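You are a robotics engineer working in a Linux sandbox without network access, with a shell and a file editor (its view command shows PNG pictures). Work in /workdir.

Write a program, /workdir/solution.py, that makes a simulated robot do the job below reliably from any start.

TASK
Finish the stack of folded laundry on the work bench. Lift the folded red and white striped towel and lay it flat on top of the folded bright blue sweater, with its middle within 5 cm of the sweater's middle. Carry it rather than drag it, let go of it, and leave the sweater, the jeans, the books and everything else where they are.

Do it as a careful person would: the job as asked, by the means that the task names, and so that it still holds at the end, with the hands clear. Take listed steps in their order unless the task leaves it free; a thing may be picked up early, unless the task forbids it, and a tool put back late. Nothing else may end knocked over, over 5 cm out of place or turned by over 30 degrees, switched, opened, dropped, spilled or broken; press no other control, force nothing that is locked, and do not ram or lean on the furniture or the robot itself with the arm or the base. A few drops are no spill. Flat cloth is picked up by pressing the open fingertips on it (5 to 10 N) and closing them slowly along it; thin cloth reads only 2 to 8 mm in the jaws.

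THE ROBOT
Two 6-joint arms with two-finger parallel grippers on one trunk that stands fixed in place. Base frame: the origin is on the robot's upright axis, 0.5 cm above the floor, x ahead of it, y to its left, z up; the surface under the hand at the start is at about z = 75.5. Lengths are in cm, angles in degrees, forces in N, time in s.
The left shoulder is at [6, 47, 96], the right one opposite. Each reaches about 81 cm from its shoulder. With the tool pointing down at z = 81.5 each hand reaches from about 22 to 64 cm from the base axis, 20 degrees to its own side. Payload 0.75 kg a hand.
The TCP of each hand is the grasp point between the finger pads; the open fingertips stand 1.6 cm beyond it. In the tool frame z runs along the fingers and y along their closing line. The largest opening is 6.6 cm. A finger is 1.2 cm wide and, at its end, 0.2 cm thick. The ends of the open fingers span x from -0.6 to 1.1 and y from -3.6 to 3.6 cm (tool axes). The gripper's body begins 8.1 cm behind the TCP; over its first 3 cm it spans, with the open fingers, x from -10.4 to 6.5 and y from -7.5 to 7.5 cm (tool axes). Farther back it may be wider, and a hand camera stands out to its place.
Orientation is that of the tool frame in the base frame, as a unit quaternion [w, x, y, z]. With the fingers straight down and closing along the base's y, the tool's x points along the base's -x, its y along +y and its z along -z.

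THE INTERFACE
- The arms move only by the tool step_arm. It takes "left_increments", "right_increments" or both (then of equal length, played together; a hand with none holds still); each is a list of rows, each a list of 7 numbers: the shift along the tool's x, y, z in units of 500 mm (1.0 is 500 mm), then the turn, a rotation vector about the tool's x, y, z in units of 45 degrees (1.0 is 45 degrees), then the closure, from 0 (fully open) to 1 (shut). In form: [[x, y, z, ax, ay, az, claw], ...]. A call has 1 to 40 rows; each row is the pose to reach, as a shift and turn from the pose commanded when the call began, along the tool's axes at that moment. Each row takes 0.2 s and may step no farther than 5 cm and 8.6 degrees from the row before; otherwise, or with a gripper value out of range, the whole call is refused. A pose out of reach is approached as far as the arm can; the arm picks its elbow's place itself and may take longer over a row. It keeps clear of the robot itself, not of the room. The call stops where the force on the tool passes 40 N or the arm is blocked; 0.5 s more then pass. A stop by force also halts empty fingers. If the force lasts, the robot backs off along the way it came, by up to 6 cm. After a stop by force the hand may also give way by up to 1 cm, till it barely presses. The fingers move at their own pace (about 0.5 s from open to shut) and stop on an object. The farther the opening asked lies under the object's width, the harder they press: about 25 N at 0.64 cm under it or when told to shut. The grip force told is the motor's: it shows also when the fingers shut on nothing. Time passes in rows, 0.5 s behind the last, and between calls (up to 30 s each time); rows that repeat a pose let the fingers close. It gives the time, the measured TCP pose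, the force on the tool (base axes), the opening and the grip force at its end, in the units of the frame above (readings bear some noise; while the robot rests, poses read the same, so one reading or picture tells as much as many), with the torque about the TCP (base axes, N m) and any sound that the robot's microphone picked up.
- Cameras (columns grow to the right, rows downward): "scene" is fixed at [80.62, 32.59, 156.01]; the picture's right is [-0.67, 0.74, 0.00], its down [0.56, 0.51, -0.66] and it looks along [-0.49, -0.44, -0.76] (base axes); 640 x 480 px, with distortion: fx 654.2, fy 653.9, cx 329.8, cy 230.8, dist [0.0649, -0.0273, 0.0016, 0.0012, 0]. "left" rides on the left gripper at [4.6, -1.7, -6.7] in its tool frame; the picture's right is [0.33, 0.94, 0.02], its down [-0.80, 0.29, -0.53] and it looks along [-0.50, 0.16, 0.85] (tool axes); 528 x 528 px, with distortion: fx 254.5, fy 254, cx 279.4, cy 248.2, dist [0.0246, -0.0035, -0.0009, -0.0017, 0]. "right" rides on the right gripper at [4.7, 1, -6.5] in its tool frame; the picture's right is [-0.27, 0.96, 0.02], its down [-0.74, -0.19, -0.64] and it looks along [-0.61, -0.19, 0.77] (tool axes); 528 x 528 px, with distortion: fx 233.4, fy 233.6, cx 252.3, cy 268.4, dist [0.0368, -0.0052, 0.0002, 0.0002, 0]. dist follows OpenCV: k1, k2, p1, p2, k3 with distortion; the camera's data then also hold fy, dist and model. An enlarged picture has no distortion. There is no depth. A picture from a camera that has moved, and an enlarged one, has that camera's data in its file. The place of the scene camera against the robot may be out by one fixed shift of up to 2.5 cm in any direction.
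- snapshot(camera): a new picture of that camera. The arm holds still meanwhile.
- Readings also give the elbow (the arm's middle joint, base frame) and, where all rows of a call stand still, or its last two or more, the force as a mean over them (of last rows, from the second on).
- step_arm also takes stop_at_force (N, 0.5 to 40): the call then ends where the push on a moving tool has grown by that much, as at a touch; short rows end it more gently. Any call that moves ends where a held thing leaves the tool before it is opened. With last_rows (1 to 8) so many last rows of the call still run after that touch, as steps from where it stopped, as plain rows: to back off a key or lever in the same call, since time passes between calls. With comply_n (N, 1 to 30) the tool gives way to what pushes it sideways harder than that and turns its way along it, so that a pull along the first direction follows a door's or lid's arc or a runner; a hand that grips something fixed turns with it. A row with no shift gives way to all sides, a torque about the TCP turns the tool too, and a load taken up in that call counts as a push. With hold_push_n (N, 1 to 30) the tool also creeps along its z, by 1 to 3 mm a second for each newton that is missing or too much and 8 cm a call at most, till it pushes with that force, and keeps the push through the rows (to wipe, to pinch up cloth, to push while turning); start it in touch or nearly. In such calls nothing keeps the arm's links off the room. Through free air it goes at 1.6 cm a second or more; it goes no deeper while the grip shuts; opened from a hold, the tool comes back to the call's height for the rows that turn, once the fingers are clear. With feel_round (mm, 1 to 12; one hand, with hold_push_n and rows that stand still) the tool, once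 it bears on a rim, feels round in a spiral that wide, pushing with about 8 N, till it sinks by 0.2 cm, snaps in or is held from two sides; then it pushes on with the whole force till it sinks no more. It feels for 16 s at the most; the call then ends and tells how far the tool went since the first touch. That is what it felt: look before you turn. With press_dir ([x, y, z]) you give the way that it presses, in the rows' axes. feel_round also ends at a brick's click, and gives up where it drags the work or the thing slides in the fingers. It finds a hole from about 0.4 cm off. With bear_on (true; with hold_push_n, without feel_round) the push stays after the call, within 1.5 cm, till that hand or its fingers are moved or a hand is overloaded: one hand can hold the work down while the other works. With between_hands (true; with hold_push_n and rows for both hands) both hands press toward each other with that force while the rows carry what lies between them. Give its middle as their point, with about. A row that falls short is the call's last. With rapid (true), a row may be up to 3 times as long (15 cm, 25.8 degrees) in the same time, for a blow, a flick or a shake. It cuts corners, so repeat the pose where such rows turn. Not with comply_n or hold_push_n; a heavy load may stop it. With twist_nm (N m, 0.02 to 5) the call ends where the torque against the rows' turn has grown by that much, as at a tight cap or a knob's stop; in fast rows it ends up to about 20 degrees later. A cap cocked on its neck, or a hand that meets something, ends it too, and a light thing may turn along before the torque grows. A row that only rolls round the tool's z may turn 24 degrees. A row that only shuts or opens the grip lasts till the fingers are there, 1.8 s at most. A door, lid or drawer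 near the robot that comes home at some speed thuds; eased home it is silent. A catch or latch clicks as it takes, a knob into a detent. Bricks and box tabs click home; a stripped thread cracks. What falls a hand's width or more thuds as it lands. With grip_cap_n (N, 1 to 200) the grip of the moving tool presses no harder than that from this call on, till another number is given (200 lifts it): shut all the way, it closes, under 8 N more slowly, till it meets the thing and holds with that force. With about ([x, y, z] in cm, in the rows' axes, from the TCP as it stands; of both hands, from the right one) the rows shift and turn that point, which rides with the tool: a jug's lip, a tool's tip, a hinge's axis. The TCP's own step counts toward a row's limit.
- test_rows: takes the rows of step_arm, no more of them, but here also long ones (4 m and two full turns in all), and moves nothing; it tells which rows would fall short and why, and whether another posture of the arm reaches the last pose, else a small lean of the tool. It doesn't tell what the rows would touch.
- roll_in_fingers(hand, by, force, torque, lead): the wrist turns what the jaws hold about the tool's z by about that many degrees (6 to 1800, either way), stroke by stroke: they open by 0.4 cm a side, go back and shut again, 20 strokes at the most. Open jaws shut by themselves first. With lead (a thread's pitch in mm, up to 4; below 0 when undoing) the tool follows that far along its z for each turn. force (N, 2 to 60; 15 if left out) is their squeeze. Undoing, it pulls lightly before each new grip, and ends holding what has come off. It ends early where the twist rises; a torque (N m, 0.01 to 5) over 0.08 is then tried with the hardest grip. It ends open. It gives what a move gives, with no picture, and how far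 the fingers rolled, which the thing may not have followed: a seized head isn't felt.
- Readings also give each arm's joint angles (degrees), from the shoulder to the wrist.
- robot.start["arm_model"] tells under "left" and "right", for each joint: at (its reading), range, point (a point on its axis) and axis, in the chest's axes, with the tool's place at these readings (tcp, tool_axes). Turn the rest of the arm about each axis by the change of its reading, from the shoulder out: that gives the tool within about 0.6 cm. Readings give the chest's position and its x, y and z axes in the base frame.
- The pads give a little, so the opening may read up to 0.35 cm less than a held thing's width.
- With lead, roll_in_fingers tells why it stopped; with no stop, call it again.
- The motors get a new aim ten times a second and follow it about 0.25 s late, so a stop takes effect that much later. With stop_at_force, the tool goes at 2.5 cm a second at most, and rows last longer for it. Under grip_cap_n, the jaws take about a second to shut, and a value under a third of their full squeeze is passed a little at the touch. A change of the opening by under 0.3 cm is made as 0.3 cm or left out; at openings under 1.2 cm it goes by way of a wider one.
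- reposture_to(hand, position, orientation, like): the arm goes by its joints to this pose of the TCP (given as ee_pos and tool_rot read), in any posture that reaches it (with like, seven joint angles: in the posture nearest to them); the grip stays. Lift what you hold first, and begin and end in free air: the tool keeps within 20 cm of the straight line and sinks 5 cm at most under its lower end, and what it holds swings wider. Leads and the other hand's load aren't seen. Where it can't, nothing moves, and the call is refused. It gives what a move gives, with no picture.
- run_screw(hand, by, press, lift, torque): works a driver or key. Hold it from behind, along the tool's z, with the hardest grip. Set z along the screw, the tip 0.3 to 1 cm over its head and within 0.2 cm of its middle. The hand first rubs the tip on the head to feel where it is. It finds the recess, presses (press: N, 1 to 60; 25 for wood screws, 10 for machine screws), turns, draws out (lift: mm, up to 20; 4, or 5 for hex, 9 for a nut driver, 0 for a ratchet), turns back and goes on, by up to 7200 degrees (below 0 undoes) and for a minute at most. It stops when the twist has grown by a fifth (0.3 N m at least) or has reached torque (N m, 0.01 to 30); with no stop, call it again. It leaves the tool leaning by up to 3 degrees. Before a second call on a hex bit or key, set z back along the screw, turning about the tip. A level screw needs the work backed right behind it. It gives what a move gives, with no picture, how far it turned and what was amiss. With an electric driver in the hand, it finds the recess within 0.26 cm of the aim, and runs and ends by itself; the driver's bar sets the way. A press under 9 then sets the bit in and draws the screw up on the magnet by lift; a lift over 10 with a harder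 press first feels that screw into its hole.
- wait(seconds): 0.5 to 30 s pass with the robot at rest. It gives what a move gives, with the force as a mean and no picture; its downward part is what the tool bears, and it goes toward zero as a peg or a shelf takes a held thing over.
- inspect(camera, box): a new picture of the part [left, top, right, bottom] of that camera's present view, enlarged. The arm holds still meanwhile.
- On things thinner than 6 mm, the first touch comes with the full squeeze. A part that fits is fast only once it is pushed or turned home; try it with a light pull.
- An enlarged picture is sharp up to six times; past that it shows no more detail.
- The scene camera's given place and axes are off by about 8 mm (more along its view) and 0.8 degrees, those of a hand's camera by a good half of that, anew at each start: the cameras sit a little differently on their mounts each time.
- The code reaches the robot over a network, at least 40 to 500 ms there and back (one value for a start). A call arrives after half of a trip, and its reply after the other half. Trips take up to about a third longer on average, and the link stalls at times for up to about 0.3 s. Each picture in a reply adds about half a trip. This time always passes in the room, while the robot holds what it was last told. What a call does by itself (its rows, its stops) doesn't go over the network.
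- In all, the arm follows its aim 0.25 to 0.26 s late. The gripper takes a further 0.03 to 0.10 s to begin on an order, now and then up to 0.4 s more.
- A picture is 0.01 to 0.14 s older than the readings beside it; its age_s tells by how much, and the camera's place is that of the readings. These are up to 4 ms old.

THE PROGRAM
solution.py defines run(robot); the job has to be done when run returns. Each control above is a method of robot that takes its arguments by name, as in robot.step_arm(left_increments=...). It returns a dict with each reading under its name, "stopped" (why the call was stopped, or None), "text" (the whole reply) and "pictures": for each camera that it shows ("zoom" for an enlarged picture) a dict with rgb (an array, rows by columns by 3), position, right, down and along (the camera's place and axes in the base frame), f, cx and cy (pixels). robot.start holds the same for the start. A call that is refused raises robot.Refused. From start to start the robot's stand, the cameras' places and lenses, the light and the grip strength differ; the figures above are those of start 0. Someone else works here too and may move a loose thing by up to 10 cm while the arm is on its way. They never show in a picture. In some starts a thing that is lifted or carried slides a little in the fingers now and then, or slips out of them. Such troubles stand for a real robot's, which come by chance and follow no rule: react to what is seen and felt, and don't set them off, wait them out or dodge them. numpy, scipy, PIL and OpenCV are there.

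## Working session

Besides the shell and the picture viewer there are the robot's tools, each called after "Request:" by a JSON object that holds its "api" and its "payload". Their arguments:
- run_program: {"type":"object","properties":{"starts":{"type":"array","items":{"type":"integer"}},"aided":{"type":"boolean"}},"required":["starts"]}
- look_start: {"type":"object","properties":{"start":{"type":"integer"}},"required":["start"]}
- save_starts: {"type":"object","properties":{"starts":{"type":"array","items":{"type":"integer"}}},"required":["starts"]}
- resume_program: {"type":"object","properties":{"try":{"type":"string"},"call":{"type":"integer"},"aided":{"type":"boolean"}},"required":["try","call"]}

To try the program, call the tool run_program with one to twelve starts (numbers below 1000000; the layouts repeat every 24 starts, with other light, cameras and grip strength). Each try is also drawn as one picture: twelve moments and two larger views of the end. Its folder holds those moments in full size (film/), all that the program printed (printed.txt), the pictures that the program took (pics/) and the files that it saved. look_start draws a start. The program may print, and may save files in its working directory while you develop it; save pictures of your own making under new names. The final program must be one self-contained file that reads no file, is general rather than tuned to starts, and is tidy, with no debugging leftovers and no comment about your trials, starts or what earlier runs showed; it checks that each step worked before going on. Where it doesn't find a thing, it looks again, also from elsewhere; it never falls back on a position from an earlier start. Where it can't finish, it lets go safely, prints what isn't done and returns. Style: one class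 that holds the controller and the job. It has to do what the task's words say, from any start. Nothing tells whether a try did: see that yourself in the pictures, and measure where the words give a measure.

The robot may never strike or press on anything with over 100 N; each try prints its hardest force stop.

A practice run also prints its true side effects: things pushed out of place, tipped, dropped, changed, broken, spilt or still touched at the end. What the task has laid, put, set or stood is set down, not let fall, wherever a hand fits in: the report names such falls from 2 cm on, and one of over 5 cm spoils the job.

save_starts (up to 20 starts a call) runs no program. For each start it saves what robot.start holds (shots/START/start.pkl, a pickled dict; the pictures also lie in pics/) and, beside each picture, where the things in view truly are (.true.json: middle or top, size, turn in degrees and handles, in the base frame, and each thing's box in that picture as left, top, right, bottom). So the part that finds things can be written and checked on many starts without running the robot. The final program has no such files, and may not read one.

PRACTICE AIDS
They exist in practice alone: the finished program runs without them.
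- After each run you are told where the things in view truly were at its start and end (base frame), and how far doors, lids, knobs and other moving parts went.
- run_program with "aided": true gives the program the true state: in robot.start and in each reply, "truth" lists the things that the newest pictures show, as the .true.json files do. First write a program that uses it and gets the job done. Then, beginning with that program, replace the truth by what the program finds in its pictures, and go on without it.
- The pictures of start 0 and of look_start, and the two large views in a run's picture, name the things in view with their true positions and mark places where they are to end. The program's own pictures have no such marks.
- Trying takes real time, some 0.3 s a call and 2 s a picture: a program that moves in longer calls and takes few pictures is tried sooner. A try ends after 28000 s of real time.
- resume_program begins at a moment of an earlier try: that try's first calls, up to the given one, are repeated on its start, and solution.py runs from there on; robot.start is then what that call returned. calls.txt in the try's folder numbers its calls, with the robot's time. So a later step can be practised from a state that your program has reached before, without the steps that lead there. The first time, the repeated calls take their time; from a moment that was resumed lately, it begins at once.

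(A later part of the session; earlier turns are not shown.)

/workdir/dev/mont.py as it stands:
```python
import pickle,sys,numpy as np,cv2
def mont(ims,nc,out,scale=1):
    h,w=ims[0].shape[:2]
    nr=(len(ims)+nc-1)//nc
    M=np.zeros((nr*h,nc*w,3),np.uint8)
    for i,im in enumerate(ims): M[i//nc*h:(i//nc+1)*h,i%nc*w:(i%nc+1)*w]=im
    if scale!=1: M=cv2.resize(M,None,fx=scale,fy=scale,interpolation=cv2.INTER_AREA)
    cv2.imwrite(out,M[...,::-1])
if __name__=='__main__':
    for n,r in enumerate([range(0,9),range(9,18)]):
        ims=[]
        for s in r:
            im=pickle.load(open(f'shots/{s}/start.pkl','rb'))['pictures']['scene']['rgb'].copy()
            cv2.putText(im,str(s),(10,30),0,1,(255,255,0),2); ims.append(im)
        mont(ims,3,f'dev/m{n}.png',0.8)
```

```bash
cd /workdir && cat dev/ctl.py
```

```text
# ---------------------------------------------------------------- planning

LOWER_TIP = np.array([0.3, 3.3, 1.6])  # of the open jaws, tool frame
CAMERA_PLACE = np.array([5.0, -1.4, -6.8])
CLEAR_SIGHT = unit(np.array([-0.33, 0.12, 0.94]))  # from the camera past the fingers, tool axes
OPENING = 6.6


def straight_line(start, end, step, turn_step):
    """Evenly spaced poses after `start` up to `end`."""
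    (origin, axes), (position, tool) = start, end
    rotation = Rotation.from_matrix(tool @ axes.T).as_rotvec()
    count = 1 + int(max(np.linalg.norm(position - origin) / step, angle_between(axes, tool) / turn_step))
    return [(origin + share * (position - origin), turn(share * rotation) @ axes)
            for share in np.arange(1, count + 1) / count]


def crossing(box, origins, direction):
    """Distances along level rays at which they enter and leave a box's footprint (inf: they miss)."""
    axes = turn(box[YAW] * UP)[:, :2]
    starts, steps = (origins - box[:3]) @ axes, direction @ axes + 1e-9
    bounds = (np.array([-0.5, 0.5])[:, None, None] * box[4:6] - starts) / steps
    entry, leave = bounds.min(0).max(1), bounds.max(0).min(1)
    return np.where(entry < leave, entry, 1e3), leave


def plan_grip(towel, books, azimuths, offsets):
    """Where the lower fingertip gets deepest under the towel without touching the books."""
    best = None
    for azimuth in azimuths:
        forward, side = heading(azimuth), heading(azimuth + 90)
        origins = towel[:3] + offsets[:, None] * side
        entries, exits = zip(*(crossing(towel, origins + s * side, forward) for s in (-0.9, 0.9)))
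        stop = np.min([crossing(books, origins + s * side, forward)[0] for s in (-0.55, 0.55)], 0) - 0.15
        entry = np.max(entries, 0)
        ends = np.min([stop, entry + 1.8, *exits], 0)
        merits = np.log(np.maximum(ends - entry + 0.4, 1e-3)) - (offsets / 7) ** 2
        i = np.argmax(merits)
        depth = ends[i] - entry[i]
        for pitch in (22, 15):
            tip = origins[i] + ends[i] * forward
            tip[2] = books[TOP] - 0.6 - depth * np.tan(np.radians(pitch))
            tool = tool_axes(azimuth, pitch)
            _, lean, elbow, twist, bend, _ = joints_for(tip - tool @ LOWER_TIP, tool)
            if depth < -0.2 or lean > 68 or elbow < 25 or twist > 10 or bend > 110:
                continue
            merit = merits[i] - max(0, 55 - elbow) / 40 - max(0, 25 - bend) / 30 - (22 - pitch) / 25
            if best is None or merit > best.merit:
                best = SimpleNamespace(merit=merit, tip=tip, azimuth=azimuth, pitch=pitch,
                                       offset=offsets[i], depth=depth)
    if best is None:
        raise RuntimeError("no overhanging edge of the towel is within reach")
    return best


def plan_look(target, azimuth, pitch, distance):
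    """The comfortable hand pose nearest to the wished one from which its camera sees `target`."""
    changes = product(range(-60, 61, 10), range(-30, 16, 5), range(0, 25, 3))
    for swing, tilt, back in sorted(changes, key=lambda change: np.linalg.norm(np.divide(change, (20, 10, 6)))):
        tool = tool_axes(azimuth + swing, pitch + tilt)
        position = target - tool @ (CAMERA_PLACE + (distance + back) * CLEAR_SIGHT)
        _, lean, elbow, twist, bend, _ = joints_for(position, tool)
        if pitch + tilt >= 20 and lean < 60 and 50 < elbow < 135 and 15 < bend < 115:
            return position, tool
    raise RuntimeError("the hand cannot get to a place to look from")


# ---------------------------------------------------------------- the job

class TowelStacker:
    """Controls the arms and does the job."""

    def __init__(self, robot):
        self.robot = robot
        self.readings = robot.start
        self.aims = {hand: self.read_pose(hand) for hand in SHOULDERS}
        self.opening = OPENING
        self.trails = np.array([[-0.2, 0.2], [-1.5, 0.5], [-0.5, 0.5]])  # shoulder and elbow joints, either way
        self.camera_shift, self.shift_score = np.zeros(3), 0.5
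        self.views = []
        self.boxes = {}
        self.random = np.random.default_rng(0)

    # Moving

    def read_pose(self, hand="left"):
        w, x, y, z = self.readings[hand + "_tool_rot"]
        return np.array(self.readings[hand + "_ee_pos"], float), Rotation.from_quat([x, y, z, w]).as_matrix()

    def command(self, waypoints, hand="left"):
        """Send waypoints (position, tool axes, opening) as they are, and come to rest at the last."""
        waypoints = waypoints + waypoints[-1:]
        for first in range(0, len(waypoints), 40):
            part = waypoints[first:first + 40]
            origin, axes = self.aims[hand]
            rows = [np.r_[(position - origin) @ axes / 50,
                          Rotation.from_matrix(axes.T @ tool).as_rotvec(degrees=True) / 45,
                          np.clip(1 - opening / OPENING, 0, 1)].tolist() for position, tool, opening in part]
            self.readings = self.robot.step_arm(**{hand + "_increments": rows})
            if self.readings["stopped"]:
                self.aims[hand] = self.read_pose(hand)
                raise RuntimeError(f"the {hand} arm stopped: {self.readings['stopped']}")
            self.aims[hand] = part[-1][:2]

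    def follow(self, poses, opening=None):
        """Lead the left hand through poses, aiming each joint ahead by what it has been trailing."""
        path = np.array([joints_for(*pose) for pose in [self.read_pose(), *poses]])
        lead = joints_for(*self.aims["left"]) - path[0]
        lead[3:] = 0
        aims, ways = [self.aims["left"]], {}
        for joints, change in zip(path[1:], np.diff(path, axis=0)):
            for joint in np.flatnonzero(abs(change[:3]) > 0.03):
                ways[joint] = int(change[joint] > 0)
                lead[joint] = self.trails[joint, ways[joint]]
            aims += straight_line(aims[-1], pose_at(joints + lead), 4.5, 8)
        openings = np.linspace(self.opening, self.opening if opening is None else opening, len(aims))
        self.opening = openings[-1]
        self.command([(*aim, width) for aim, width in zip(aims[1:], openings[1:])])
        trail = joints_for(*aims[-1]) - joints_for(*self.read_pose())
        for joint, way in ways.items():
            self.trails[joint, way] = np.clip(trail[joint], -5, 5)

    def swing(self, position, tool):
        """Move the left arm evenly in its joints, never lower than the lower end of the way."""
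        start, end = joints_for(*self.read_pose()), joints_for(position, tool)
        for count in range(3, 200):
            poses = [pose_at(joints) for joints in np.linspace(start, end, count)]
            if all(len(straight_line(a, b, 3, 7)) == 1 for a, b in zip(poses, poses[1:])):
                break
        floor = [-np.inf, -np.inf, min(poses[0][0][2], position[2])]
        self.follow([(np.maximum(place, floor), axes) for place, axes in poses[1:]])

    def reading_for(self, tip, azimuth, pitch, opening=OPENING, lean=0):
        """What the left hand has to read for its lower fingertip to be truly at `tip`."""
        true_tool = tool = tool_axes(azimuth, pitch) @ turn([0, -np.radians(lean), 0])
        true_position = position = tip - tool @ (LOWER_TIP * [1, opening / OPENING, 1])
        for _ in range(2):
            error, _ = expected_error(self.views, hand_pose(position, tool))
            position, tool = true_position - error[:3], turn(-error[3:]) @ true_tool
        return position, tool

    def reach(self, position, tool, step=1.0, opening=None, tolerance=0.3):
        """Move the left hand along a straight line, `step` cm a row, till the readings show it there."""
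        for _ in range(5):
            self.follow(straight_line(self.read_pose(), (position, tool), step, 3), opening)
            miss = np.linalg.norm(position - self.read_pose()[0])
            if miss < tolerance:
                break
        if miss > tolerance + 1:
            raise RuntimeError("the hand does not get where it should")

    def shut_jaws(self):
        openings, self.opening = np.r_[np.linspace(self.opening, 0, 9), 0, 0], 0.0
        self.command([(*self.aims["left"], opening) for opening in openings])

    # Looking

    def take_view(self, camera, calibrate=False):
        view = make_view(self.robot.snapshot(camera=camera)["pictures"][camera])
        if camera == "left":
            vars(view).update(vars(hand_pose(*self.read_pose())))
            if calibrate:
                shift, score = find_camera_shift(view)
                if score > self.shift_score:
                    self.camera_shift, self.shift_score = shift, score
            view.eye = view.eye + view.tool @ self.camera_shift
            hide_fingers(view)
        if self.views:
            view.error, view.doubt = expected_error(self.views, view)
        return view

    def find_roughly(self):
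        """Find towel and sweater, if need be with the hand raised and swung to other places."""
        for swing in (None, -60, -25, 10, 45):
            if swing is not None:
                self.swing(*pose_at([swing, 5, 65, 0, 85, -90]))
            for camera in ("scene", "left"):
                view = self.take_view(camera, calibrate=True)
                for name in ("towel", "sweater"):
                    centre = np.array([40, 25, ROUGH_BENCH + USUAL_TOP[name]])
                    found = None if name in self.boxes else find_cloth(view, name, centre, 80, 4)
                    if found:
                        self.boxes[name] = found.box
            if len(self.boxes) == 2:
                self.boxes["books"] = np.r_[self.boxes["towel"][:4], USUAL_SIZE["books"]]
                return
        raise RuntimeError("the towel or the sweater is nowhere to be seen")

    def clear_right_hand(self):
        """Draw the right hand in toward its shoulder if it hangs near the towel."""
        position, tool = self.aims["right"]
        outward = (position - SHOULDERS["right"]) * [1, 1, 0]
        if np.linalg.norm((position - self.boxes["towel"][:3])[:2]) < 40 and np.linalg.norm(outward) > 26:
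            poses = straight_line((position, tool), (position - outward + 24 * unit(outward), tool), 2.5, 3)
            self.command([(*pose, OPENING) for pose in poses], "right")

    def toward_towel(self):
        return azimuth_of(self.boxes["towel"] - self.boxes["sweater"])

    def look_at(self, name, azimuth, pitch, distance):
        """Add a view that has the towel or the sweater in its middle, and refit the cloth."""
        for attempt in range(3):
            target = self.boxes[name][:3]
            self.swing(*plan_look(target, azimuth, pitch, distance))
            view = self.take_view("left", calibrate=pitch > 60)
            found = find_cloth(view, name, target, 40)
            if found and np.linalg.norm(found.box[:3] - target) < 6 and found.share > 0.6:
                view.cues[name] = found.mask
                return view, found.box
            if found:
                self.boxes[name] = found.box
            else:
                azimuth, pitch, distance = azimuth + 10, pitch + 5, distance + 5
        raise RuntimeError(f"the hand's camera does not find the {name}")

    def survey(self):
        """Measure sweater, towel and books from three sides."""
        azimuth = self.toward_towel()
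        self.overview, self.boxes["sweater"] = self.look_at("sweater", azimuth + 25, 75, 42)
        front, self.boxes["towel"] = self.look_at("towel", azimuth + 40, 45, 30)
        self.views.append(front)
        fit(self.views, self.boxes, ["towel"], (3, 2, 1, 0.5))
        side, _ = self.look_at("towel", azimuth, 27, 27)
        self.views.append(side)
        fit(self.views, self.boxes, ["towel"], (3, 2, 1, 0.5))
        for view in (front, side):
            view.cues["books"] = edge_maps(view)
        for _ in range(2):
            errors = [view.error for view in self.views]
            starts = [({**self.boxes, "books": books}, errors) for books in guess_books(self.views, self.boxes["towel"])]
            matched = best_fit(self.views, self.boxes, starts, (0.4, 0.3, 0.2, 0.1, 0))
        self.check_match(matched)

    def check_match(self, matched):
        towel, books = (matched[len(self.views) - 1, name] for name in FITTED)
        if towel.sum() < 5 + 0.25 * len(towel) or books.sum() < 10 + 0.2 * len(books):
            raise RuntimeError("towel and books do not lie as measured")

    def measure_sweater(self):
        """Read the sweater's outline from the overview, with the pose error and bench height now known."""
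        self.overview.error, _ = expected_error(self.views, self.overview)
        centre = np.r_[self.boxes["sweater"][:2], self.bench() + USUAL_TOP["sweater"]]
        self.boxes["sweater"] = find_cloth(self.overview, "sweater", centre, 40).box

    def bench(self):
        return self.boxes["books"][TOP] - self.boxes["books"][HEIGHT]

    def look_closely(self):
        """Refine the fit, and with it the hand's aim, by a picture from where the hand is."""
        view = self.take_view("left")
        found = find_cloth(view, "towel", self.boxes["towel"][:3], 30)
        if not found:
            raise RuntimeError("the towel is no longer where it was")
        view.cues["towel"] = found.mask
        view.cues["books"] = edge_maps(view)
        errors = [earlier.error for earlier in self.views]
        guesses = [view.error, *self.random.multivariate_normal(view.error, view.doubt, 5)]
        self.views.append(view)
        starts = [(dict(self.boxes), errors + [guess]) for guess in guesses]
        self.check_match(best_fit(self.views, self.boxes, starts, (0.5, 0.3, 0.2, 0.1, 0)))

    # The steps

    def check_held(self):
        if self.readings["left_width"] < 0.2:
            raise RuntimeError("the towel is not in the jaws")

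    def grip_towel(self):
        """Slide the lower finger under the overhanging edge and shut the jaws."""
        azimuths, offsets = self.toward_towel() + np.arange(-20, 101, 5), np.arange(-7, 7.1, 0.25)
        grip = plan_grip(self.boxes["towel"], self.boxes["books"], azimuths, offsets)
        forward = heading(grip.azimuth)
        self.swing(*self.reading_for(grip.tip - 10 * forward + 5 * UP, grip.azimuth, grip.pitch))
        self.look_closely()
        grip = plan_grip(self.boxes["towel"], self.boxes["books"], [grip.azimuth], offsets)
        self.reach(*self.reading_for(grip.tip - 6 * forward, grip.azimuth, grip.pitch), tolerance=1)
        self.reach(*self.reading_for(grip.tip - 3.5 * forward, grip.azimuth, grip.pitch), step=0.5)
        self.look_closely()
        grip = plan_grip(self.boxes["towel"], self.boxes["books"], [grip.azimuth], np.array([grip.offset]))
        self.reach(*self.reading_for(grip.tip - 0.5 * forward, grip.azimuth, grip.pitch), step=0.5, tolerance=0.5)
        self.reach(*self.reading_for(grip.tip, grip.azimuth, grip.pitch), step=0.2, tolerance=0.25)
        self.reach(*self.reading_for(np.r_[grip.tip[:2], self.boxes["books"][TOP]], grip.azimuth, grip.pitch), step=0.4, tolerance=1)
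        self.shut_jaws()
        self.check_held()
        return grip

    def carry_towel(self, grip):
        """Lift the towel clear of the books and bring it over the sweater; returns the fingertip's place."""
        self.measure_sweater()
        towel, sweater = self.boxes["towel"], self.boxes["sweater"]
        tip = grip.tip - tool_axes(grip.azimuth, grip.pitch)[:, 1] * (OPENING - 1) / 2
        middle = (towel[:3] - tip) * [1, 1, 0]
        tip[2] = max(self.boxes["books"][TOP] + 4.5, self.sweater_top() + 7.5)
        self.reach(*self.reading_for(tip, grip.azimuth, 9, 1), step=0.7, tolerance=0.7)
        self.check_held()
        across = np.degrees(sweater[YAW]) + 90
        azimuth = self.toward_towel() + (across - self.toward_towel() + 90) % 180 - 90
        tip = np.r_[sweater[:2], tip[2]] - turn(np.radians(azimuth - grip.azimuth) * UP) @ middle
        self.reach(*self.reading_for(tip, azimuth, 9, 1), step=1.5, tolerance=0.7)
        self.check_held()
        return tip, azimuth

    def sweater_top(self):
        return self.bench() + 9

    def lay_towel(self, tip, azimuth):
        """Set the far edge down, then open and tip the lower finger out from under the near edge."""
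        spot = np.r_[tip[:2], self.sweater_top()]
        self.reach(*self.reading_for(spot + 3.0 * UP, azimuth, 14, 1), tolerance=0.4)
        for height, *posture in ((2.8, 24, 3.0, 0), (1.9, 40, 5.0, 0), (1.6, 60, OPENING, 5), (1.7, 75, OPENING, 10), (2.3, 90, OPENING, 20)):
            self.reach(*self.reading_for(spot + height * UP, azimuth, *posture), opening=posture[1], tolerance=0.5)
        self.reach(*self.reading_for(spot - 1.5 * heading(azimuth) + 2.6 * UP, azimuth, *posture), step=0.5, tolerance=1)
        self.reach(*self.reading_for(spot - 3 * heading(azimuth) + 12 * UP, azimuth, 75, OPENING, 20), step=2, tolerance=3)

    def measure_result(self):
        """The distance between the middles of towel and sweater, seen from above."""
        view, sweater = self.look_at("sweater", self.toward_towel() + 25, 75, 42)
        found = find_cloth(view, "towel", np.r_[sweater[:2], self.sweater_top() + 1], 45)
        return np.linalg.norm((found.box - sweater)[:2]) if found else np.inf

    def run(self):
        self.find_roughly()
        self.clear_right_hand()
        self.survey()
        self.lay_towel(*self.carry_towel(self.grip_towel()))
        print(f"The towel lies {self.measure_result():.1f} cm from the sweater's middle.")


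def run(robot):
    TowelStacker(robot).run()
```

```bash
cd /workdir && cat dev/vis.py
```

```text
"""Carry the striped towel from its pile of books onto the blue sweater.

The towel overhangs the books, so the left hand takes it by that edge with the jaws one above
the other. Towel, books and sweater are modelled as level boxes, which are fitted to all
pictures together with the error of each camera pose; the same errors correct the hand's aim.
Lengths are in cm. Angles are in degrees, except inside boxes and pose errors (radians).
"""
from itertools import product
from types import SimpleNamespace

import cv2
import numpy as np
from scipy.linalg import block_diag
from scipy.ndimage import map_coordinates
from scipy.spatial.transform import Rotation

UP = np.array([0.0, 0.0, 1.0])

SHOULDERS = {"left": np.array([6.0, 47.0, 96.0]), "right": np.array([6.0, -47.0, 96.0])}
UPPER_ARM = np.array([5.95, 0.0, 30.0])
FOREARM = 30.0
WRIST_TO_TCP = 20.0
JOINT_SPREAD = np.array([0.8, 0.3, 0.3, 3.0, 2.0, 2.0])  # between a joint's reading and its true angle

# Outline of the open fingers as the hand's camera sees it (tool frame).
FINGERS = (np.array([[-0.95, 3.3, -2], [-0.2, 3.3, 1.6], [0.8, 3.3, 1.6], [1.55, 3.7, -1]]),
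           np.array([[0.8, -3.3, 1.6], [-0.18, -3.3, 1.6], [-0.47, -3.3, -2]]))
UPPER_FINGER_BACK = np.array([1.7, -4.6, -1])

# A box is [x, y, top, yaw, length, width, height].
TOP, YAW, HEIGHT = 2, 3, 6
SIZE = slice(4, 7)
FITTED = ("towel", "books")
USUAL_SIZE = {"towel": (15.5, 15.5, 1.0), "books": (18.2, 12.8, 12.0), "sweater": (34.0, 28.0, 0.5)}
SIZE_SPREAD = {"towel": (1.0, 1.0, 0.1), "books": (0.3, 0.2, 0.2)}
USUAL_TOP = {"towel": 13.15, "books": 12.0, "sweater": 6.0}  # above the bench
OUTLINE_NOISE = {"towel": 0.3, "books": 0.1}
ROUGH_BENCH = 76.0
EDGE_DIRECTIONS = 18


def heading(azimuth):
    return np.array([np.cos(np.radians(azimuth)), np.sin(np.radians(azimuth)), 0.0])


def azimuth_of(vector):
    return np.degrees(np.arctan2(vector[1], vector[0]))


def unit(vectors):
    return vectors / np.maximum(np.linalg.norm(vectors, axis=-1, keepdims=True), 1e-9)


def turn(rotation_vector):
    return Rotation.from_rotvec(rotation_vector).as_matrix()


def angle_between(a, b):
    return np.degrees(Rotation.from_matrix(a.T @ b).magnitude())


def tool_axes(azimuth, pitch):
    """Fingers pointing to `azimuth` and `pitch` below level, one jaw above the other."""
    along = np.cos(np.radians(pitch)) * heading(azimuth) - np.sin(np.radians(pitch)) * UP
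    side = heading(azimuth - 90)
    return np.column_stack([side, np.cross(along, side), along])


def joints_for(position, tool):
    """The left arm's six joint angles for a pose; out of reach, the elbow comes out straight."""
    wrist = position - WRIST_TO_TCP * tool[:, 2] - SHOULDERS["left"]
    upper, crank = np.linalg.norm(UPPER_ARM), np.arctan2(UPPER_ARM[0], UPPER_ARM[2])
    bend = np.arccos(np.clip((wrist @ wrist - upper ** 2 - FOREARM ** 2) / (2 * upper * FOREARM), -1, 1))
    swing = np.arctan2(wrist[1], wrist[0])
    lean = (np.arctan2(np.hypot(*wrist[:2]), wrist[2])
            - np.arctan2(FOREARM * np.sin(bend), upper + FOREARM * np.cos(bend)))
    rest = Rotation.from_euler("ZY", [swing, lean + bend]).as_matrix().T @ tool
    return np.degrees([swing, lean - crank, bend + crank, np.arctan2(rest[1, 2], rest[0, 2]),
                       np.arccos(np.clip(rest[2, 2], -1, 1)), np.arctan2(rest[2, 1], -rest[2, 0])])


def pose_at(joints):
    swing, lean, elbow, *wrist = np.radians(joints)
    upper = Rotation.from_euler("ZY", [swing, lean]).as_matrix()
    fore = Rotation.from_euler("ZY", [swing, lean + elbow]).as_matrix()
    tool = fore @ Rotation.from_euler("ZYZ", wrist).as_matrix()
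    return SHOULDERS["left"] + upper @ UPPER_ARM + FOREARM * fore[:, 2] + WRIST_TO_TCP * tool[:, 2], tool


def hand_pose(position, tool):
    """A pose of the left hand, with how it shifts and turns per degree of each joint."""
    joints = joints_for(position, tool)
    (origin, axes), *nudged = [pose_at(joints + nudge) for nudge in np.vstack([np.zeros(6), np.eye(6)])]
    columns = [np.r_[p - origin, Rotation.from_matrix(t @ axes.T).as_rotvec()] for p, t in nudged]
    return SimpleNamespace(pivot=position, tool=tool, jacobian=np.column_stack(columns))


def box_points(box, places):
    """Points of a box from places in its own units: x, y in -0.5..0.5 and z in -1..0."""
    return box[:3] + (places * box[SIZE]) @ turn(box[YAW] * UP).T


def visible_edges(name, box, eye):
    """Places on a box, and directions there: the outline of cloth, edges and seams of books."""
    corners = np.array([[0.5, -0.5, 0], [0.5, 0.5, 0], [-0.5, 0.5, 0], [-0.5, -0.5, 0]])
    local_eye = (eye - box[:3]) @ turn(box[YAW] * UP) / box[SIZE]
    sides = [(corners[i], corners[(i + 1) % 4]) for i in range(4)]
    facing = [local_eye @ (a + b) > 0.5 for a, b in sides]
    edges = []
    for i, (a, b) in enumerate(sides):
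        if name == "books":
            levels = np.linspace(0, 1, 5) if facing[i] else [0]
            if facing[i] or facing[i - 1]:
                edges.append((a, a - UP))
        else:
            levels = [1 if facing[i] else 0]
        edges += [(a - level * UP, b - level * UP) for level in levels]
    counts = [round(np.linalg.norm((b - a) * USUAL_SIZE[name]) / 1.3) for a, b in edges]
    return (np.concatenate([np.linspace(a, b, count + 2)[1:-1] for (a, b), count in zip(edges, counts)]),
            np.repeat([b - a for a, b in edges], counts, axis=0))


# ---------------------------------------------------------------- pictures

def disc(radius):
    return cv2.getStructuringElement(cv2.MORPH_ELLIPSE, (2 * max(1, round(radius)) + 1,) * 2)


def morph(image, operation, radius):
    if image.dtype == bool:
        return cv2.morphologyEx(image.astype(np.uint8), operation, disc(radius)) > 0
    return cv2.morphologyEx(image, operation, disc(radius))


def largest_blob(mask):
    count, labels, stats, _ = cv2.connectedComponentsWithStats(mask.astype(np.uint8))
    return labels == 1 + np.argmax(stats[1:, cv2.CC_STAT_AREA]) if count > 1 else mask


def sample(image, pixels, outside=0.0):
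    return map_coordinates(image, [pixels[..., 1], pixels[..., 0]], float, order=1, cval=outside)


def make_view(picture):
    """An undistorted picture in log colours, with its camera."""
    height, width = picture["rgb"].shape[:2]
    lens = np.array([[picture["f"], 0, picture["cx"]],
                     [0, picture.get("fy", picture["f"]), picture["cy"]], [0, 0, 1.0]])
    distortion = np.array(picture.get("dist", np.zeros(5)), float)
    u, v = cv2.initUndistortRectifyMap(lens, distortion, None, lens, (width, height), cv2.CV_32FC1)
    rgb = cv2.remap(picture["rgb"].astype(np.float32), u, v, cv2.INTER_LINEAR,
                    borderMode=cv2.BORDER_REPLICATE)
    axes = Rotation.from_matrix([picture["right"], picture["down"], picture["along"]]).as_matrix()
    eye = np.array(picture["position"], float)
    return SimpleNamespace(colours=np.log(cv2.GaussianBlur(rgb, (0, 0), 0.7) + 8), lens=lens,
                           axes=axes, eye=eye, pivot=eye, tool=None, error=np.zeros(6), cues={},
                           hidden=(u < 3) | (v < 3) | (u > width - 4) | (v > height - 4))


def camera_of(view):
    """Projection matrix and place of a view's camera, with its pose error made good."""
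    rotation = turn(view.error[3:])
    return (view.lens @ view.axes @ rotation.T,
            view.pivot + view.error[:3] + rotation @ (view.eye - view.pivot))


def project(matrix, eye, points):
    rays = (points - eye) @ matrix.T
    return rays[..., :2] / np.maximum(rays[..., 2:], 0.1)


def normals_of(tangents):
    return unit(tangents[..., ::-1] * [1, -1])


def find_camera_shift(view):
    """How far the hand's camera sits from its given place (tool axes), from the fingers' outline."""
    matrix, eye = view.lens @ view.axes @ view.tool, (view.eye - view.pivot) @ view.tool
    brightness = cv2.GaussianBlur(view.colours.max(2), (0, 0), 1)
    segments = np.concatenate([np.stack([f[:-1], f[1:]], 1) for f in FINGERS])
    grid = np.array(list(product(range(-11, 12), repeat=3))) * [1, 1, 2] @ view.axes @ view.tool
    shift = np.zeros(3)
    for step in (0.1, 0.015):
        shifts = shift + step * grid
        ends = project(matrix, (eye + shifts)[:, None, None], segments)
        tangents = ends[:, :, 1:] - ends[:, :, :1]
        pixels = ends[:, :, :1] + np.linspace(0.15, 0.85, 6)[:, None] * tangents
        outward = 1.5 * normals_of(tangents)
        contrast = sample(brightness, pixels + outward) - sample(brightness, pixels - outward)
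        scores = np.tanh(3 * contrast).mean((1, 2)) - 0.03 * (shifts ** 2).sum(1)
        shift = shifts[np.argmax(scores)]
    return shift, scores.max()


def hide_fingers(view):
    cover = np.zeros(view.hidden.shape, np.uint8)
    for finger in (FINGERS[0], np.vstack([UPPER_FINGER_BACK, FINGERS[1]])):
        outline = project(view.lens @ view.axes, view.eye, view.pivot + finger @ view.tool.T)
        outline[[0, -1]] += 900 * unit(outline[[0, -1]] - outline[[1, -2]])
        cv2.fillPoly(cover, [outline.round().astype(np.int32)], 1)
    view.hidden = view.hidden | morph(cover > 0, cv2.MORPH_DILATE, 4)


def towel_mask(colours, scale):
    """The red and white striped patch in a top view of `scale` pixels to the cm."""
    red, green, blue = cv2.split(colours)
    redness = red - green
    reds = morph(redness, cv2.MORPH_CLOSE, 1.1 * scale)
    whites = morph(redness, cv2.MORPH_OPEN, 1.8 * scale)
    contrast = morph(green, cv2.MORPH_CLOSE, 1.8 * scale) - morph(green, cv2.MORPH_OPEN, 1.1 * scale)
    striped = (reds - whites > 0.45) & (whites < 0.35) & (contrast > 0.45)
    core = largest_blob(morph(striped, cv2.MORPH_OPEN, 2.2 * scale))
    if core.sum() < 30 * scale ** 2:
        return None
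    stripes = core & (redness >= np.median(redness[core]))
    alike = ((redness > 0.68 * np.median(redness[stripes]))
             & (abs(green - blue - np.median((green - blue)[stripes])) < 0.28)
             & (red > np.median(red[stripes]) - 1.2))
    mask = morph(alike & morph(core, cv2.MORPH_DILATE, 5 * scale) | core, cv2.MORPH_CLOSE, 1.1 * scale)
    return largest_blob(morph(mask, cv2.MORPH_OPEN, 0.8 * scale))


def sweater_mask(colours, scale):
    """The large bright blue patch in a top view of `scale` pixels to the cm."""
    red, green, blue = cv2.split(cv2.GaussianBlur(colours, (0, 0), 0.2 * scale))
    blueness = blue - red
    core = largest_blob(morph((blueness > 0.33) & (blue - green > 0.08), cv2.MORPH_OPEN, 1.5 * scale))
    if core.sum() < 200 * scale ** 2:
        return None
    patch = largest_blob(morph(blueness > 0.45 * np.median(blueness[core]), cv2.MORPH_OPEN, scale))
    hull = cv2.convexHull(cv2.findNonZero(patch.astype(np.uint8)))
    return cv2.fillConvexPoly(patch.astype(np.uint8), hull, 1) > 0


def find_cloth(view, name, centre, reach, scale=5):
    """Look for the towel or the sweater on the level of `centre`, up to `reach` around it.

    Returns its rough box and its mask in the picture, or None.
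    """
    matrix, eye = camera_of(view)
    corner = centre - [reach, reach, 0]
    warp = matrix @ np.column_stack([[1 / scale, 0, 0], [0, 1 / scale, 0], corner - eye])
    size = (round(2 * reach * scale),) * 2
    flags = cv2.INTER_LINEAR | cv2.WARP_INVERSE_MAP
    colours = cv2.warpPerspective(view.colours, warp, size, flags=flags)
    rows, columns = np.indices(size)
    colours[warp[2, 0] * columns + warp[2, 1] * rows + warp[2, 2] < 1] = 0
    mask = (towel_mask if name == "towel" else sweater_mask)(colours, scale)
    if mask is None:
        return None
    middle, sides, angle = cv2.minAreaRect(cv2.findNonZero(mask.astype(np.uint8)))
    yaw = np.radians(angle if sides[0] >= sides[1] else angle + 90)
    box = np.r_[corner + np.r_[middle, 0] / scale, yaw, USUAL_SIZE[name]]
    mask_in_picture = cv2.warpPerspective(mask.astype(np.float32), warp, view.hidden.shape[::-1])
    share = mask.sum() / scale ** 2 / (box[4] * box[5])
    return SimpleNamespace(box=box, mask=cv2.GaussianBlur(mask_in_picture, (0, 0), 1), share=share)


def edge_maps(view):
    """For each direction of the normal, how clearly a straight edge passes each pixel (0..1)."""
    y, x = np.mgrid[-9:10, -9:10]
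    red, green, blue = cv2.split(view.colours)
    channels = cv2.merge([(red + green + blue) / 3, 0.7 * (red - blue)])
    rows, columns = np.indices(view.hidden.shape, np.float32)
    responses, crests = [], []
    for angle in np.arange(EDGE_DIRECTIONS) * np.pi / EDGE_DIRECTIONS:
        cos, sin = np.float32([np.cos(angle), np.sin(angle)])
        across, along = cos * x + sin * y, cos * y - sin * x
        kernel = across * np.exp(-across ** 2 / 2 - along ** 2 / 32)
        response = np.linalg.norm(cv2.filter2D(channels, -1, 2 * kernel / abs(kernel).sum()), axis=2)
        beside = [cv2.remap(response, columns + s * cos, rows + s * sin, cv2.INTER_LINEAR) for s in (-1, 1)]
        responses.append(response)
        crests.append(response >= np.maximum(*beside))
    responses = np.array(responses)
    covered = view.hidden | morph(view.cues["towel"] > 0.5, cv2.MORPH_DILATE, 3)
    keep = np.array(crests) & (responses > 0.85 * responses.max(0)) & ~covered
    return keep * responses ** 2 / (responses ** 2 + 0.04 ** 2)


def edge_strength(maps, pixels, normals):
    direction = np.arctan2(normals[..., 1], normals[..., 0]) * EDGE_DIRECTIONS / np.pi
    columns = np.clip(pixels[..., 0].round(), 0, maps.shape[2] - 1).astype(int)
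    rows = np.clip(pixels[..., 1].round(), 0, maps.shape[1] - 1).astype(int)
    return maps[direction.round().astype(int) % EDGE_DIRECTIONS, rows, columns]


# ---------------------------------------------------------------- fitting

def trace(view, name, box):
    """Places on a box's visible edges, with their pixels and the edges' normals there."""
    matrix, eye = camera_of(view)
    places, directions = visible_edges(name, box, eye)
    pixels = project(matrix, eye, box_points(box, places))
    ahead = project(matrix, eye, box_points(box, places + 0.01 * directions))
    return places, pixels, normals_of(pixels - ahead)


def match_edges(view, name, box, span):
    """Pair places on a box with lines in the picture that lie up to about `span` cm beside them."""
    places, pixels, normals = trace(view, name, box)
    depths = np.maximum((box_points(box, places) - view.eye) @ view.axes[2], 5)
    spans = np.maximum(span * view.lens[0, 0] / depths, 2)[:, None]
    offsets = np.arange(-2 * spans.max(), 2 * spans.max(), 0.7)
    probes = pixels[:, None] + offsets[:, None] * normals[:, None]
    cue = view.cues[name]
    if name == "books":
        strength = edge_strength(cue, probes, normals[:, None])
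    else:
        strength = 1.5 * (sample(cue, probes - normals[:, None]) - sample(cue, probes + normals[:, None]))
    strength = strength * (1 - sample(view.hidden, probes, 1.0)) * np.exp(-0.5 * (offsets / spans) ** 2)
    found = probes[np.arange(len(probes)), strength.argmax(1)]
    lines = np.column_stack([normals, -(normals * found).sum(1)])
    exposed = sample(view.hidden, pixels, 1.0) < 0.5
    if name == "books":
        exposed &= sample(view.cues["towel"], pixels) < 0.01
    weights = strength.max(1)[exposed]
    return places[exposed], lines[exposed], weights * (weights > 0.12)


def error_covariance(a, b):
    """Covariance of two views' pose errors. The hand's come mostly from fixed offsets of its joints."""
    if a.tool is None or b.tool is None:
        return np.diag(np.repeat([1.6, 0.012], 3) ** 2) * (a.tool is b.tool) * (1 + 1e-4 * (a is b))
    apart = np.linalg.norm(a.pivot - b.pivot) / 60 + np.linalg.norm(a.tool - b.tool) / 2
    rest = np.diag(np.repeat([0.4, 0.016], 3) ** 2) * (np.exp(-apart) + 0.05 * (a is b))
    return a.jacobian * JOINT_SPREAD ** 2 @ b.jacobian.T + rest


def covariances(some, others):
    return np.block([[error_covariance(a, b) for b in others] for a in some])


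def expected_error(views, pose):
    """Mean and covariance of the error at a further pose, given the errors of the views."""
    toward = covariances([pose], views)
    gain = np.linalg.solve(covariances(views, views), toward.T).T
    return gain @ np.concatenate([v.error for v in views]), error_covariance(pose, pose) - gain @ toward.T


def prior(views, boxes, anchors):
    """Normal equations of what is known beforehand: usual sizes and heights, small pose errors."""
    state = np.concatenate([boxes[name] for name in FITTED])
    rows = list(np.eye(len(state)))
    values = np.concatenate([np.r_[anchors[name][:4], USUAL_SIZE[name]] for name in FITTED]).tolist()
    spreads = np.concatenate([np.r_[10, 10, 3, 1, SIZE_SPREAD[name]] for name in FITTED]).tolist()
    towel, books = np.reshape(rows, (len(FITTED), 7, -1))
    rows += [towel[TOP] - books[TOP], towel[4] - towel[5]]
    values += [USUAL_TOP["towel"] - USUAL_TOP["books"], 0]
    spreads += [0.12, 0.6]
    rows, values = np.divide(rows, np.c_[spreads]), np.divide(values, spreads)
    stiffness = np.linalg.inv(covariances(views, views))
    errors = np.concatenate([view.error for view in views])
    return block_diag(rows.T @ rows, stiffness), np.r_[rows.T @ (values - rows @ state), -stiffness @ errors]


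def fit(views, boxes, names, spans):
    """Adjust the boxes and the views' pose errors to the pictures, in place.

    Returns, for each view and thing, how clearly each exposed place was matched (0..1).
    """
    anchors = {name: box.copy() for name, box in boxes.items()}
    for span in spans:
        matches = [(i, name, *match_edges(view, name, boxes[name], span + 2 * OUTLINE_NOISE[name]))
                   for i, view in enumerate(views) for name in names if name in view.cues]
        for _ in range(3):
            normal, pull = prior(views, boxes, anchors)
            for i, name, places, lines, weights in matches:
                view, box, noise = views[i], boxes[name], OUTLINE_NOISE[name]
                matrix, eye = camera_of(view)
                planes, points = unit(lines @ matrix), box_points(box, places)
                misses = (planes * (points - eye)).sum(1)
                jacobian = np.column_stack([
                    planes, np.cross(points - box[:3], planes) @ UP, planes @ turn(box[YAW] * UP) * places,
                    -planes, np.cross(planes, points - view.pivot - view.error[:3])])
                weights = weights / (6 * noise ** 2) / (1 + (misses / (noise + span / 2)) ** 2)
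                index = np.r_[7 * FITTED.index(name) + np.arange(7), 7 * len(FITTED) + 6 * i + np.arange(6)]
                normal[np.ix_(index, index)] += jacobian.T * weights @ jacobian
                pull[index] -= jacobian.T @ (weights * misses)
            box_steps, view_steps = np.split(np.linalg.solve(normal, pull), [7 * len(FITTED)])
            for name, step in zip(FITTED, box_steps.reshape(-1, 7)):
                boxes[name] = boxes[name] + step
            for view, step in zip(views, view_steps.reshape(-1, 6)):
                view.error = view.error + step
    return {(i, name): weights for i, name, _, _, weights in matches}


def guess_books(views, towel, count=8):
    """The likeliest places of the pile of books under the towel, by a search over the edges."""
    shifts = np.array([(x, y, 0) for x, y in product(np.arange(-6, 6.1, 0.5), repeat=2)])
    top = towel[TOP] - USUAL_TOP["towel"] + USUAL_TOP["books"]
    piles = [np.r_[towel[:2], top, yaw, USUAL_SIZE["books"]] for yaw in np.radians(np.arange(0, 180, 3))]
    scores = np.tile(-(shifts ** 2).sum(1) / 2, (len(piles), 1))
    for view in views:
        if "books" in view.cues:
            maps = np.array([cv2.GaussianBlur(morph(m, cv2.MORPH_DILATE, 2), (0, 0), 2) for m in view.cues["books"]])
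            for pile, row in zip(piles, scores):
                places, _, normals = trace(view, "books", pile)
                pixels = project(*camera_of(view), box_points(pile, places) + shifts[:, None])
                row += (edge_strength(maps, pixels, normals) - 0.2).sum(1)
    guesses = []
    for i, j in zip(*np.unravel_index(np.argsort(-scores, axis=None), scores.shape)):
        guess = piles[i] + np.r_[shifts[j], np.zeros(4)]
        if all(np.linalg.norm((guess - g)[:2]) + 9 * abs(np.sin((guess - g)[YAW])) > 1.6 for g in guesses):
            guesses.append(guess)
        if len(guesses) == count:
            break
    return guesses


def best_fit(views, boxes, starts, spans):
    """Fit from several starts (boxes, pose errors) and keep the one that explains most."""
    results = []
    for trial, errors in starts:
        for view, error in zip(views, errors):
            view.error = error
        matched = fit(views, trial, FITTED, spans)
        errors = np.array([view.error for view in views])
        strain = errors.ravel() @ np.linalg.solve(covariances(views, views), errors.ravel())
        off_centre = np.linalg.norm((trial["towel"] - trial["books"])[:2])
        merit = sum((weights - 0.2).sum() for weights in matched.values()) - (strain + off_centre ** 2) / 2
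        results.append((merit, trial, errors, matched))
    _, trial, errors, matched = max(results, key=lambda result: result[0])
    boxes.update(trial)
    for view, error in zip(views, errors):
        view.error = error
    return matched
```

```bash
cd /workdir && cat dev/wrap.py && ls runs && cat dev/rp.py dev/ov.py
```

```text
import pickle, sys, traceback
np.set_printoptions(precision=2, suppress=True, linewidth=200)
class _Proxy:
    def __init__(s, r): s._r = r; s.start = r.start; s.Refused = r.Refused; s.rec = []; s.log = open('log.txt', 'w'); s.job = None
    def say(s, *a): print(*a, file=s.log, flush=True)
    def __getattr__(s, n):
        def f(**k):
            o = getattr(s._r, n)(**k)
            where = '/'.join(x.name for x in traceback.extract_stack() if hasattr(TowelStacker, x.name) and x.name not in ('run', 'follow', 'command'))
            s.rec.append((n, where, o))
            if n == 'step_arm':
                s.say(f"{o['t']:.1f}", where, o['left_ee_pos'], 'F', np.round(o['left_ft_force']), 'w', o['left_width'], o['stopped'] or '')
            return o
        return f
    def extra(s, tag, cams=('left', 'scene')):
        for c in cams:
            o = s._r.snapshot(camera=c); s.rec.append(('extra', tag, o))
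            for t in o.get('truth') or []:
                if 'towel' in t['name'] and 'fold' in t['name']: s.say('TRUE', tag, t['centre'], t['yaw'], t.get('tilt'))
def run(robot):
    p = _Proxy(robot); job = TowelStacker(p)
    def hook(name, after):
        f = getattr(job, name)
        def g(*a, **k):
            r = f(*a, **k); after(r, *a); return r
        setattr(job, name, g)
    hook('grip_towel', lambda r: (p.say('GRIP', r, job.boxes, job.camera_shift, job.shift_score), p.extra('grip', ['left'])))
    hook('check_match', lambda r, m: p.say('MATCH', [(k, int(w.sum()), len(w)) for k, w in m.items()]))
    hook('carry_towel', lambda r, *a: (p.say('CARRY', r, job.boxes['sweater']), p.extra('carry')))
    hook('reach', lambda r, *a: p.extra('lay', ['left']) if 'truth' in robot.start and 'lay' in p.rec[-1][1] else 0)
    hook('reach', lambda r, *a: p.say('   miss', a[0] - job.read_pose()[0], 'lag', job.aims['left'][0] - job.read_pose()[0], round(angle_between(a[1], job.read_pose()[1]), 1)))
    try: job.run()
    finally: pickle.dump(dict(start=robot.start, rec=p.rec), open('rec.pkl', 'wb'))
003_start0
004_start0
005_start0
006_start13
007_start0
007_start1
007_start11
007_start12
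007_start2
007_start3
007_start4
007_start5
007_start6
007_start7
007_start8
007_start9
008_start0
008_start1
008_start11
008_start12
008_start2
008_start23
008_start3
008_start4
008_start5
008_start6
008_start7
008_start9
009_start0
009_start13
010_start0
010_start4
010_start9
011_start4
011_start7
011_start9
import sys,pickle,importlib.util,glob,numpy as np,cv2
sys.path.insert(0,'/workdir/dev'); sys.path.insert(0,'/workdir')
from mont import mont
np.set_printoptions(precision=2,suppress=True,linewidth=200,legacy='1.25')
import solution as S
class Fake:
    class Refused(Exception): pass
    def __init__(s,d):
        D=pickle.load(open(d+'/rec.pkl','rb')); s.start=D['start']; s.all=D['rec']; s.q=[r for r in D['rec'] if r[0]!='extra']
    def __getattr__(s,n):
        def f(**k):
            r=s.q.pop(0); assert r[0]==n,(r[:2],n); return r[2]
        return f
def show(v,boxes):
    im=np.clip(np.exp(v.colours)-8,0,255).astype(np.uint8).copy(); im[v.hidden]=im[v.hidden]//2+[0,40,0]
    for n in v.cues:
        if n!='books': cv2.drawContours(im,cv2.findContours((v.cues[n]>.5).astype(np.uint8),0,1)[0],-1,(255,255,0),1)
        for q in S.trace(v,n,boxes[n])[1]: cv2.circle(im,tuple(int(x) for x in np.clip(q*16,-1e6,1e6)),24,(0,255,255) if n=='books' else (0,255,0),-1,cv2.LINE_AA,4)
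    return cv2.rotate(im,cv2.ROTATE_90_CLOCKWISE) if v.tool is not None else cv2.resize(im,(528,528))
import sys; sys.path.insert(0,'dev')
from rp import *
ims=[]
for d in sys.argv[1:]:
    F=Fake(d); j=S.TowelStacker(F); g=j.shut_jaws
    def f():
        ims.extend(show(v,j.boxes)[100:,100:] for v in j.views[-4:]); g()
    j.shut_jaws=f
    try: j.run()
    except Exception as e: print(repr(e)); ims.extend(show(v,j.boxes)[100:,100:] for v in j.views[-4:])
    ims+=[cv2.rotate(r[2]['pictures']['left']['rgb'],0)[100:,100:] for r in F.all if r[0]=='extra' and 'left' in r[2]['pictures']][:8]
mont(ims,4,'dev/v.png',.8)
```

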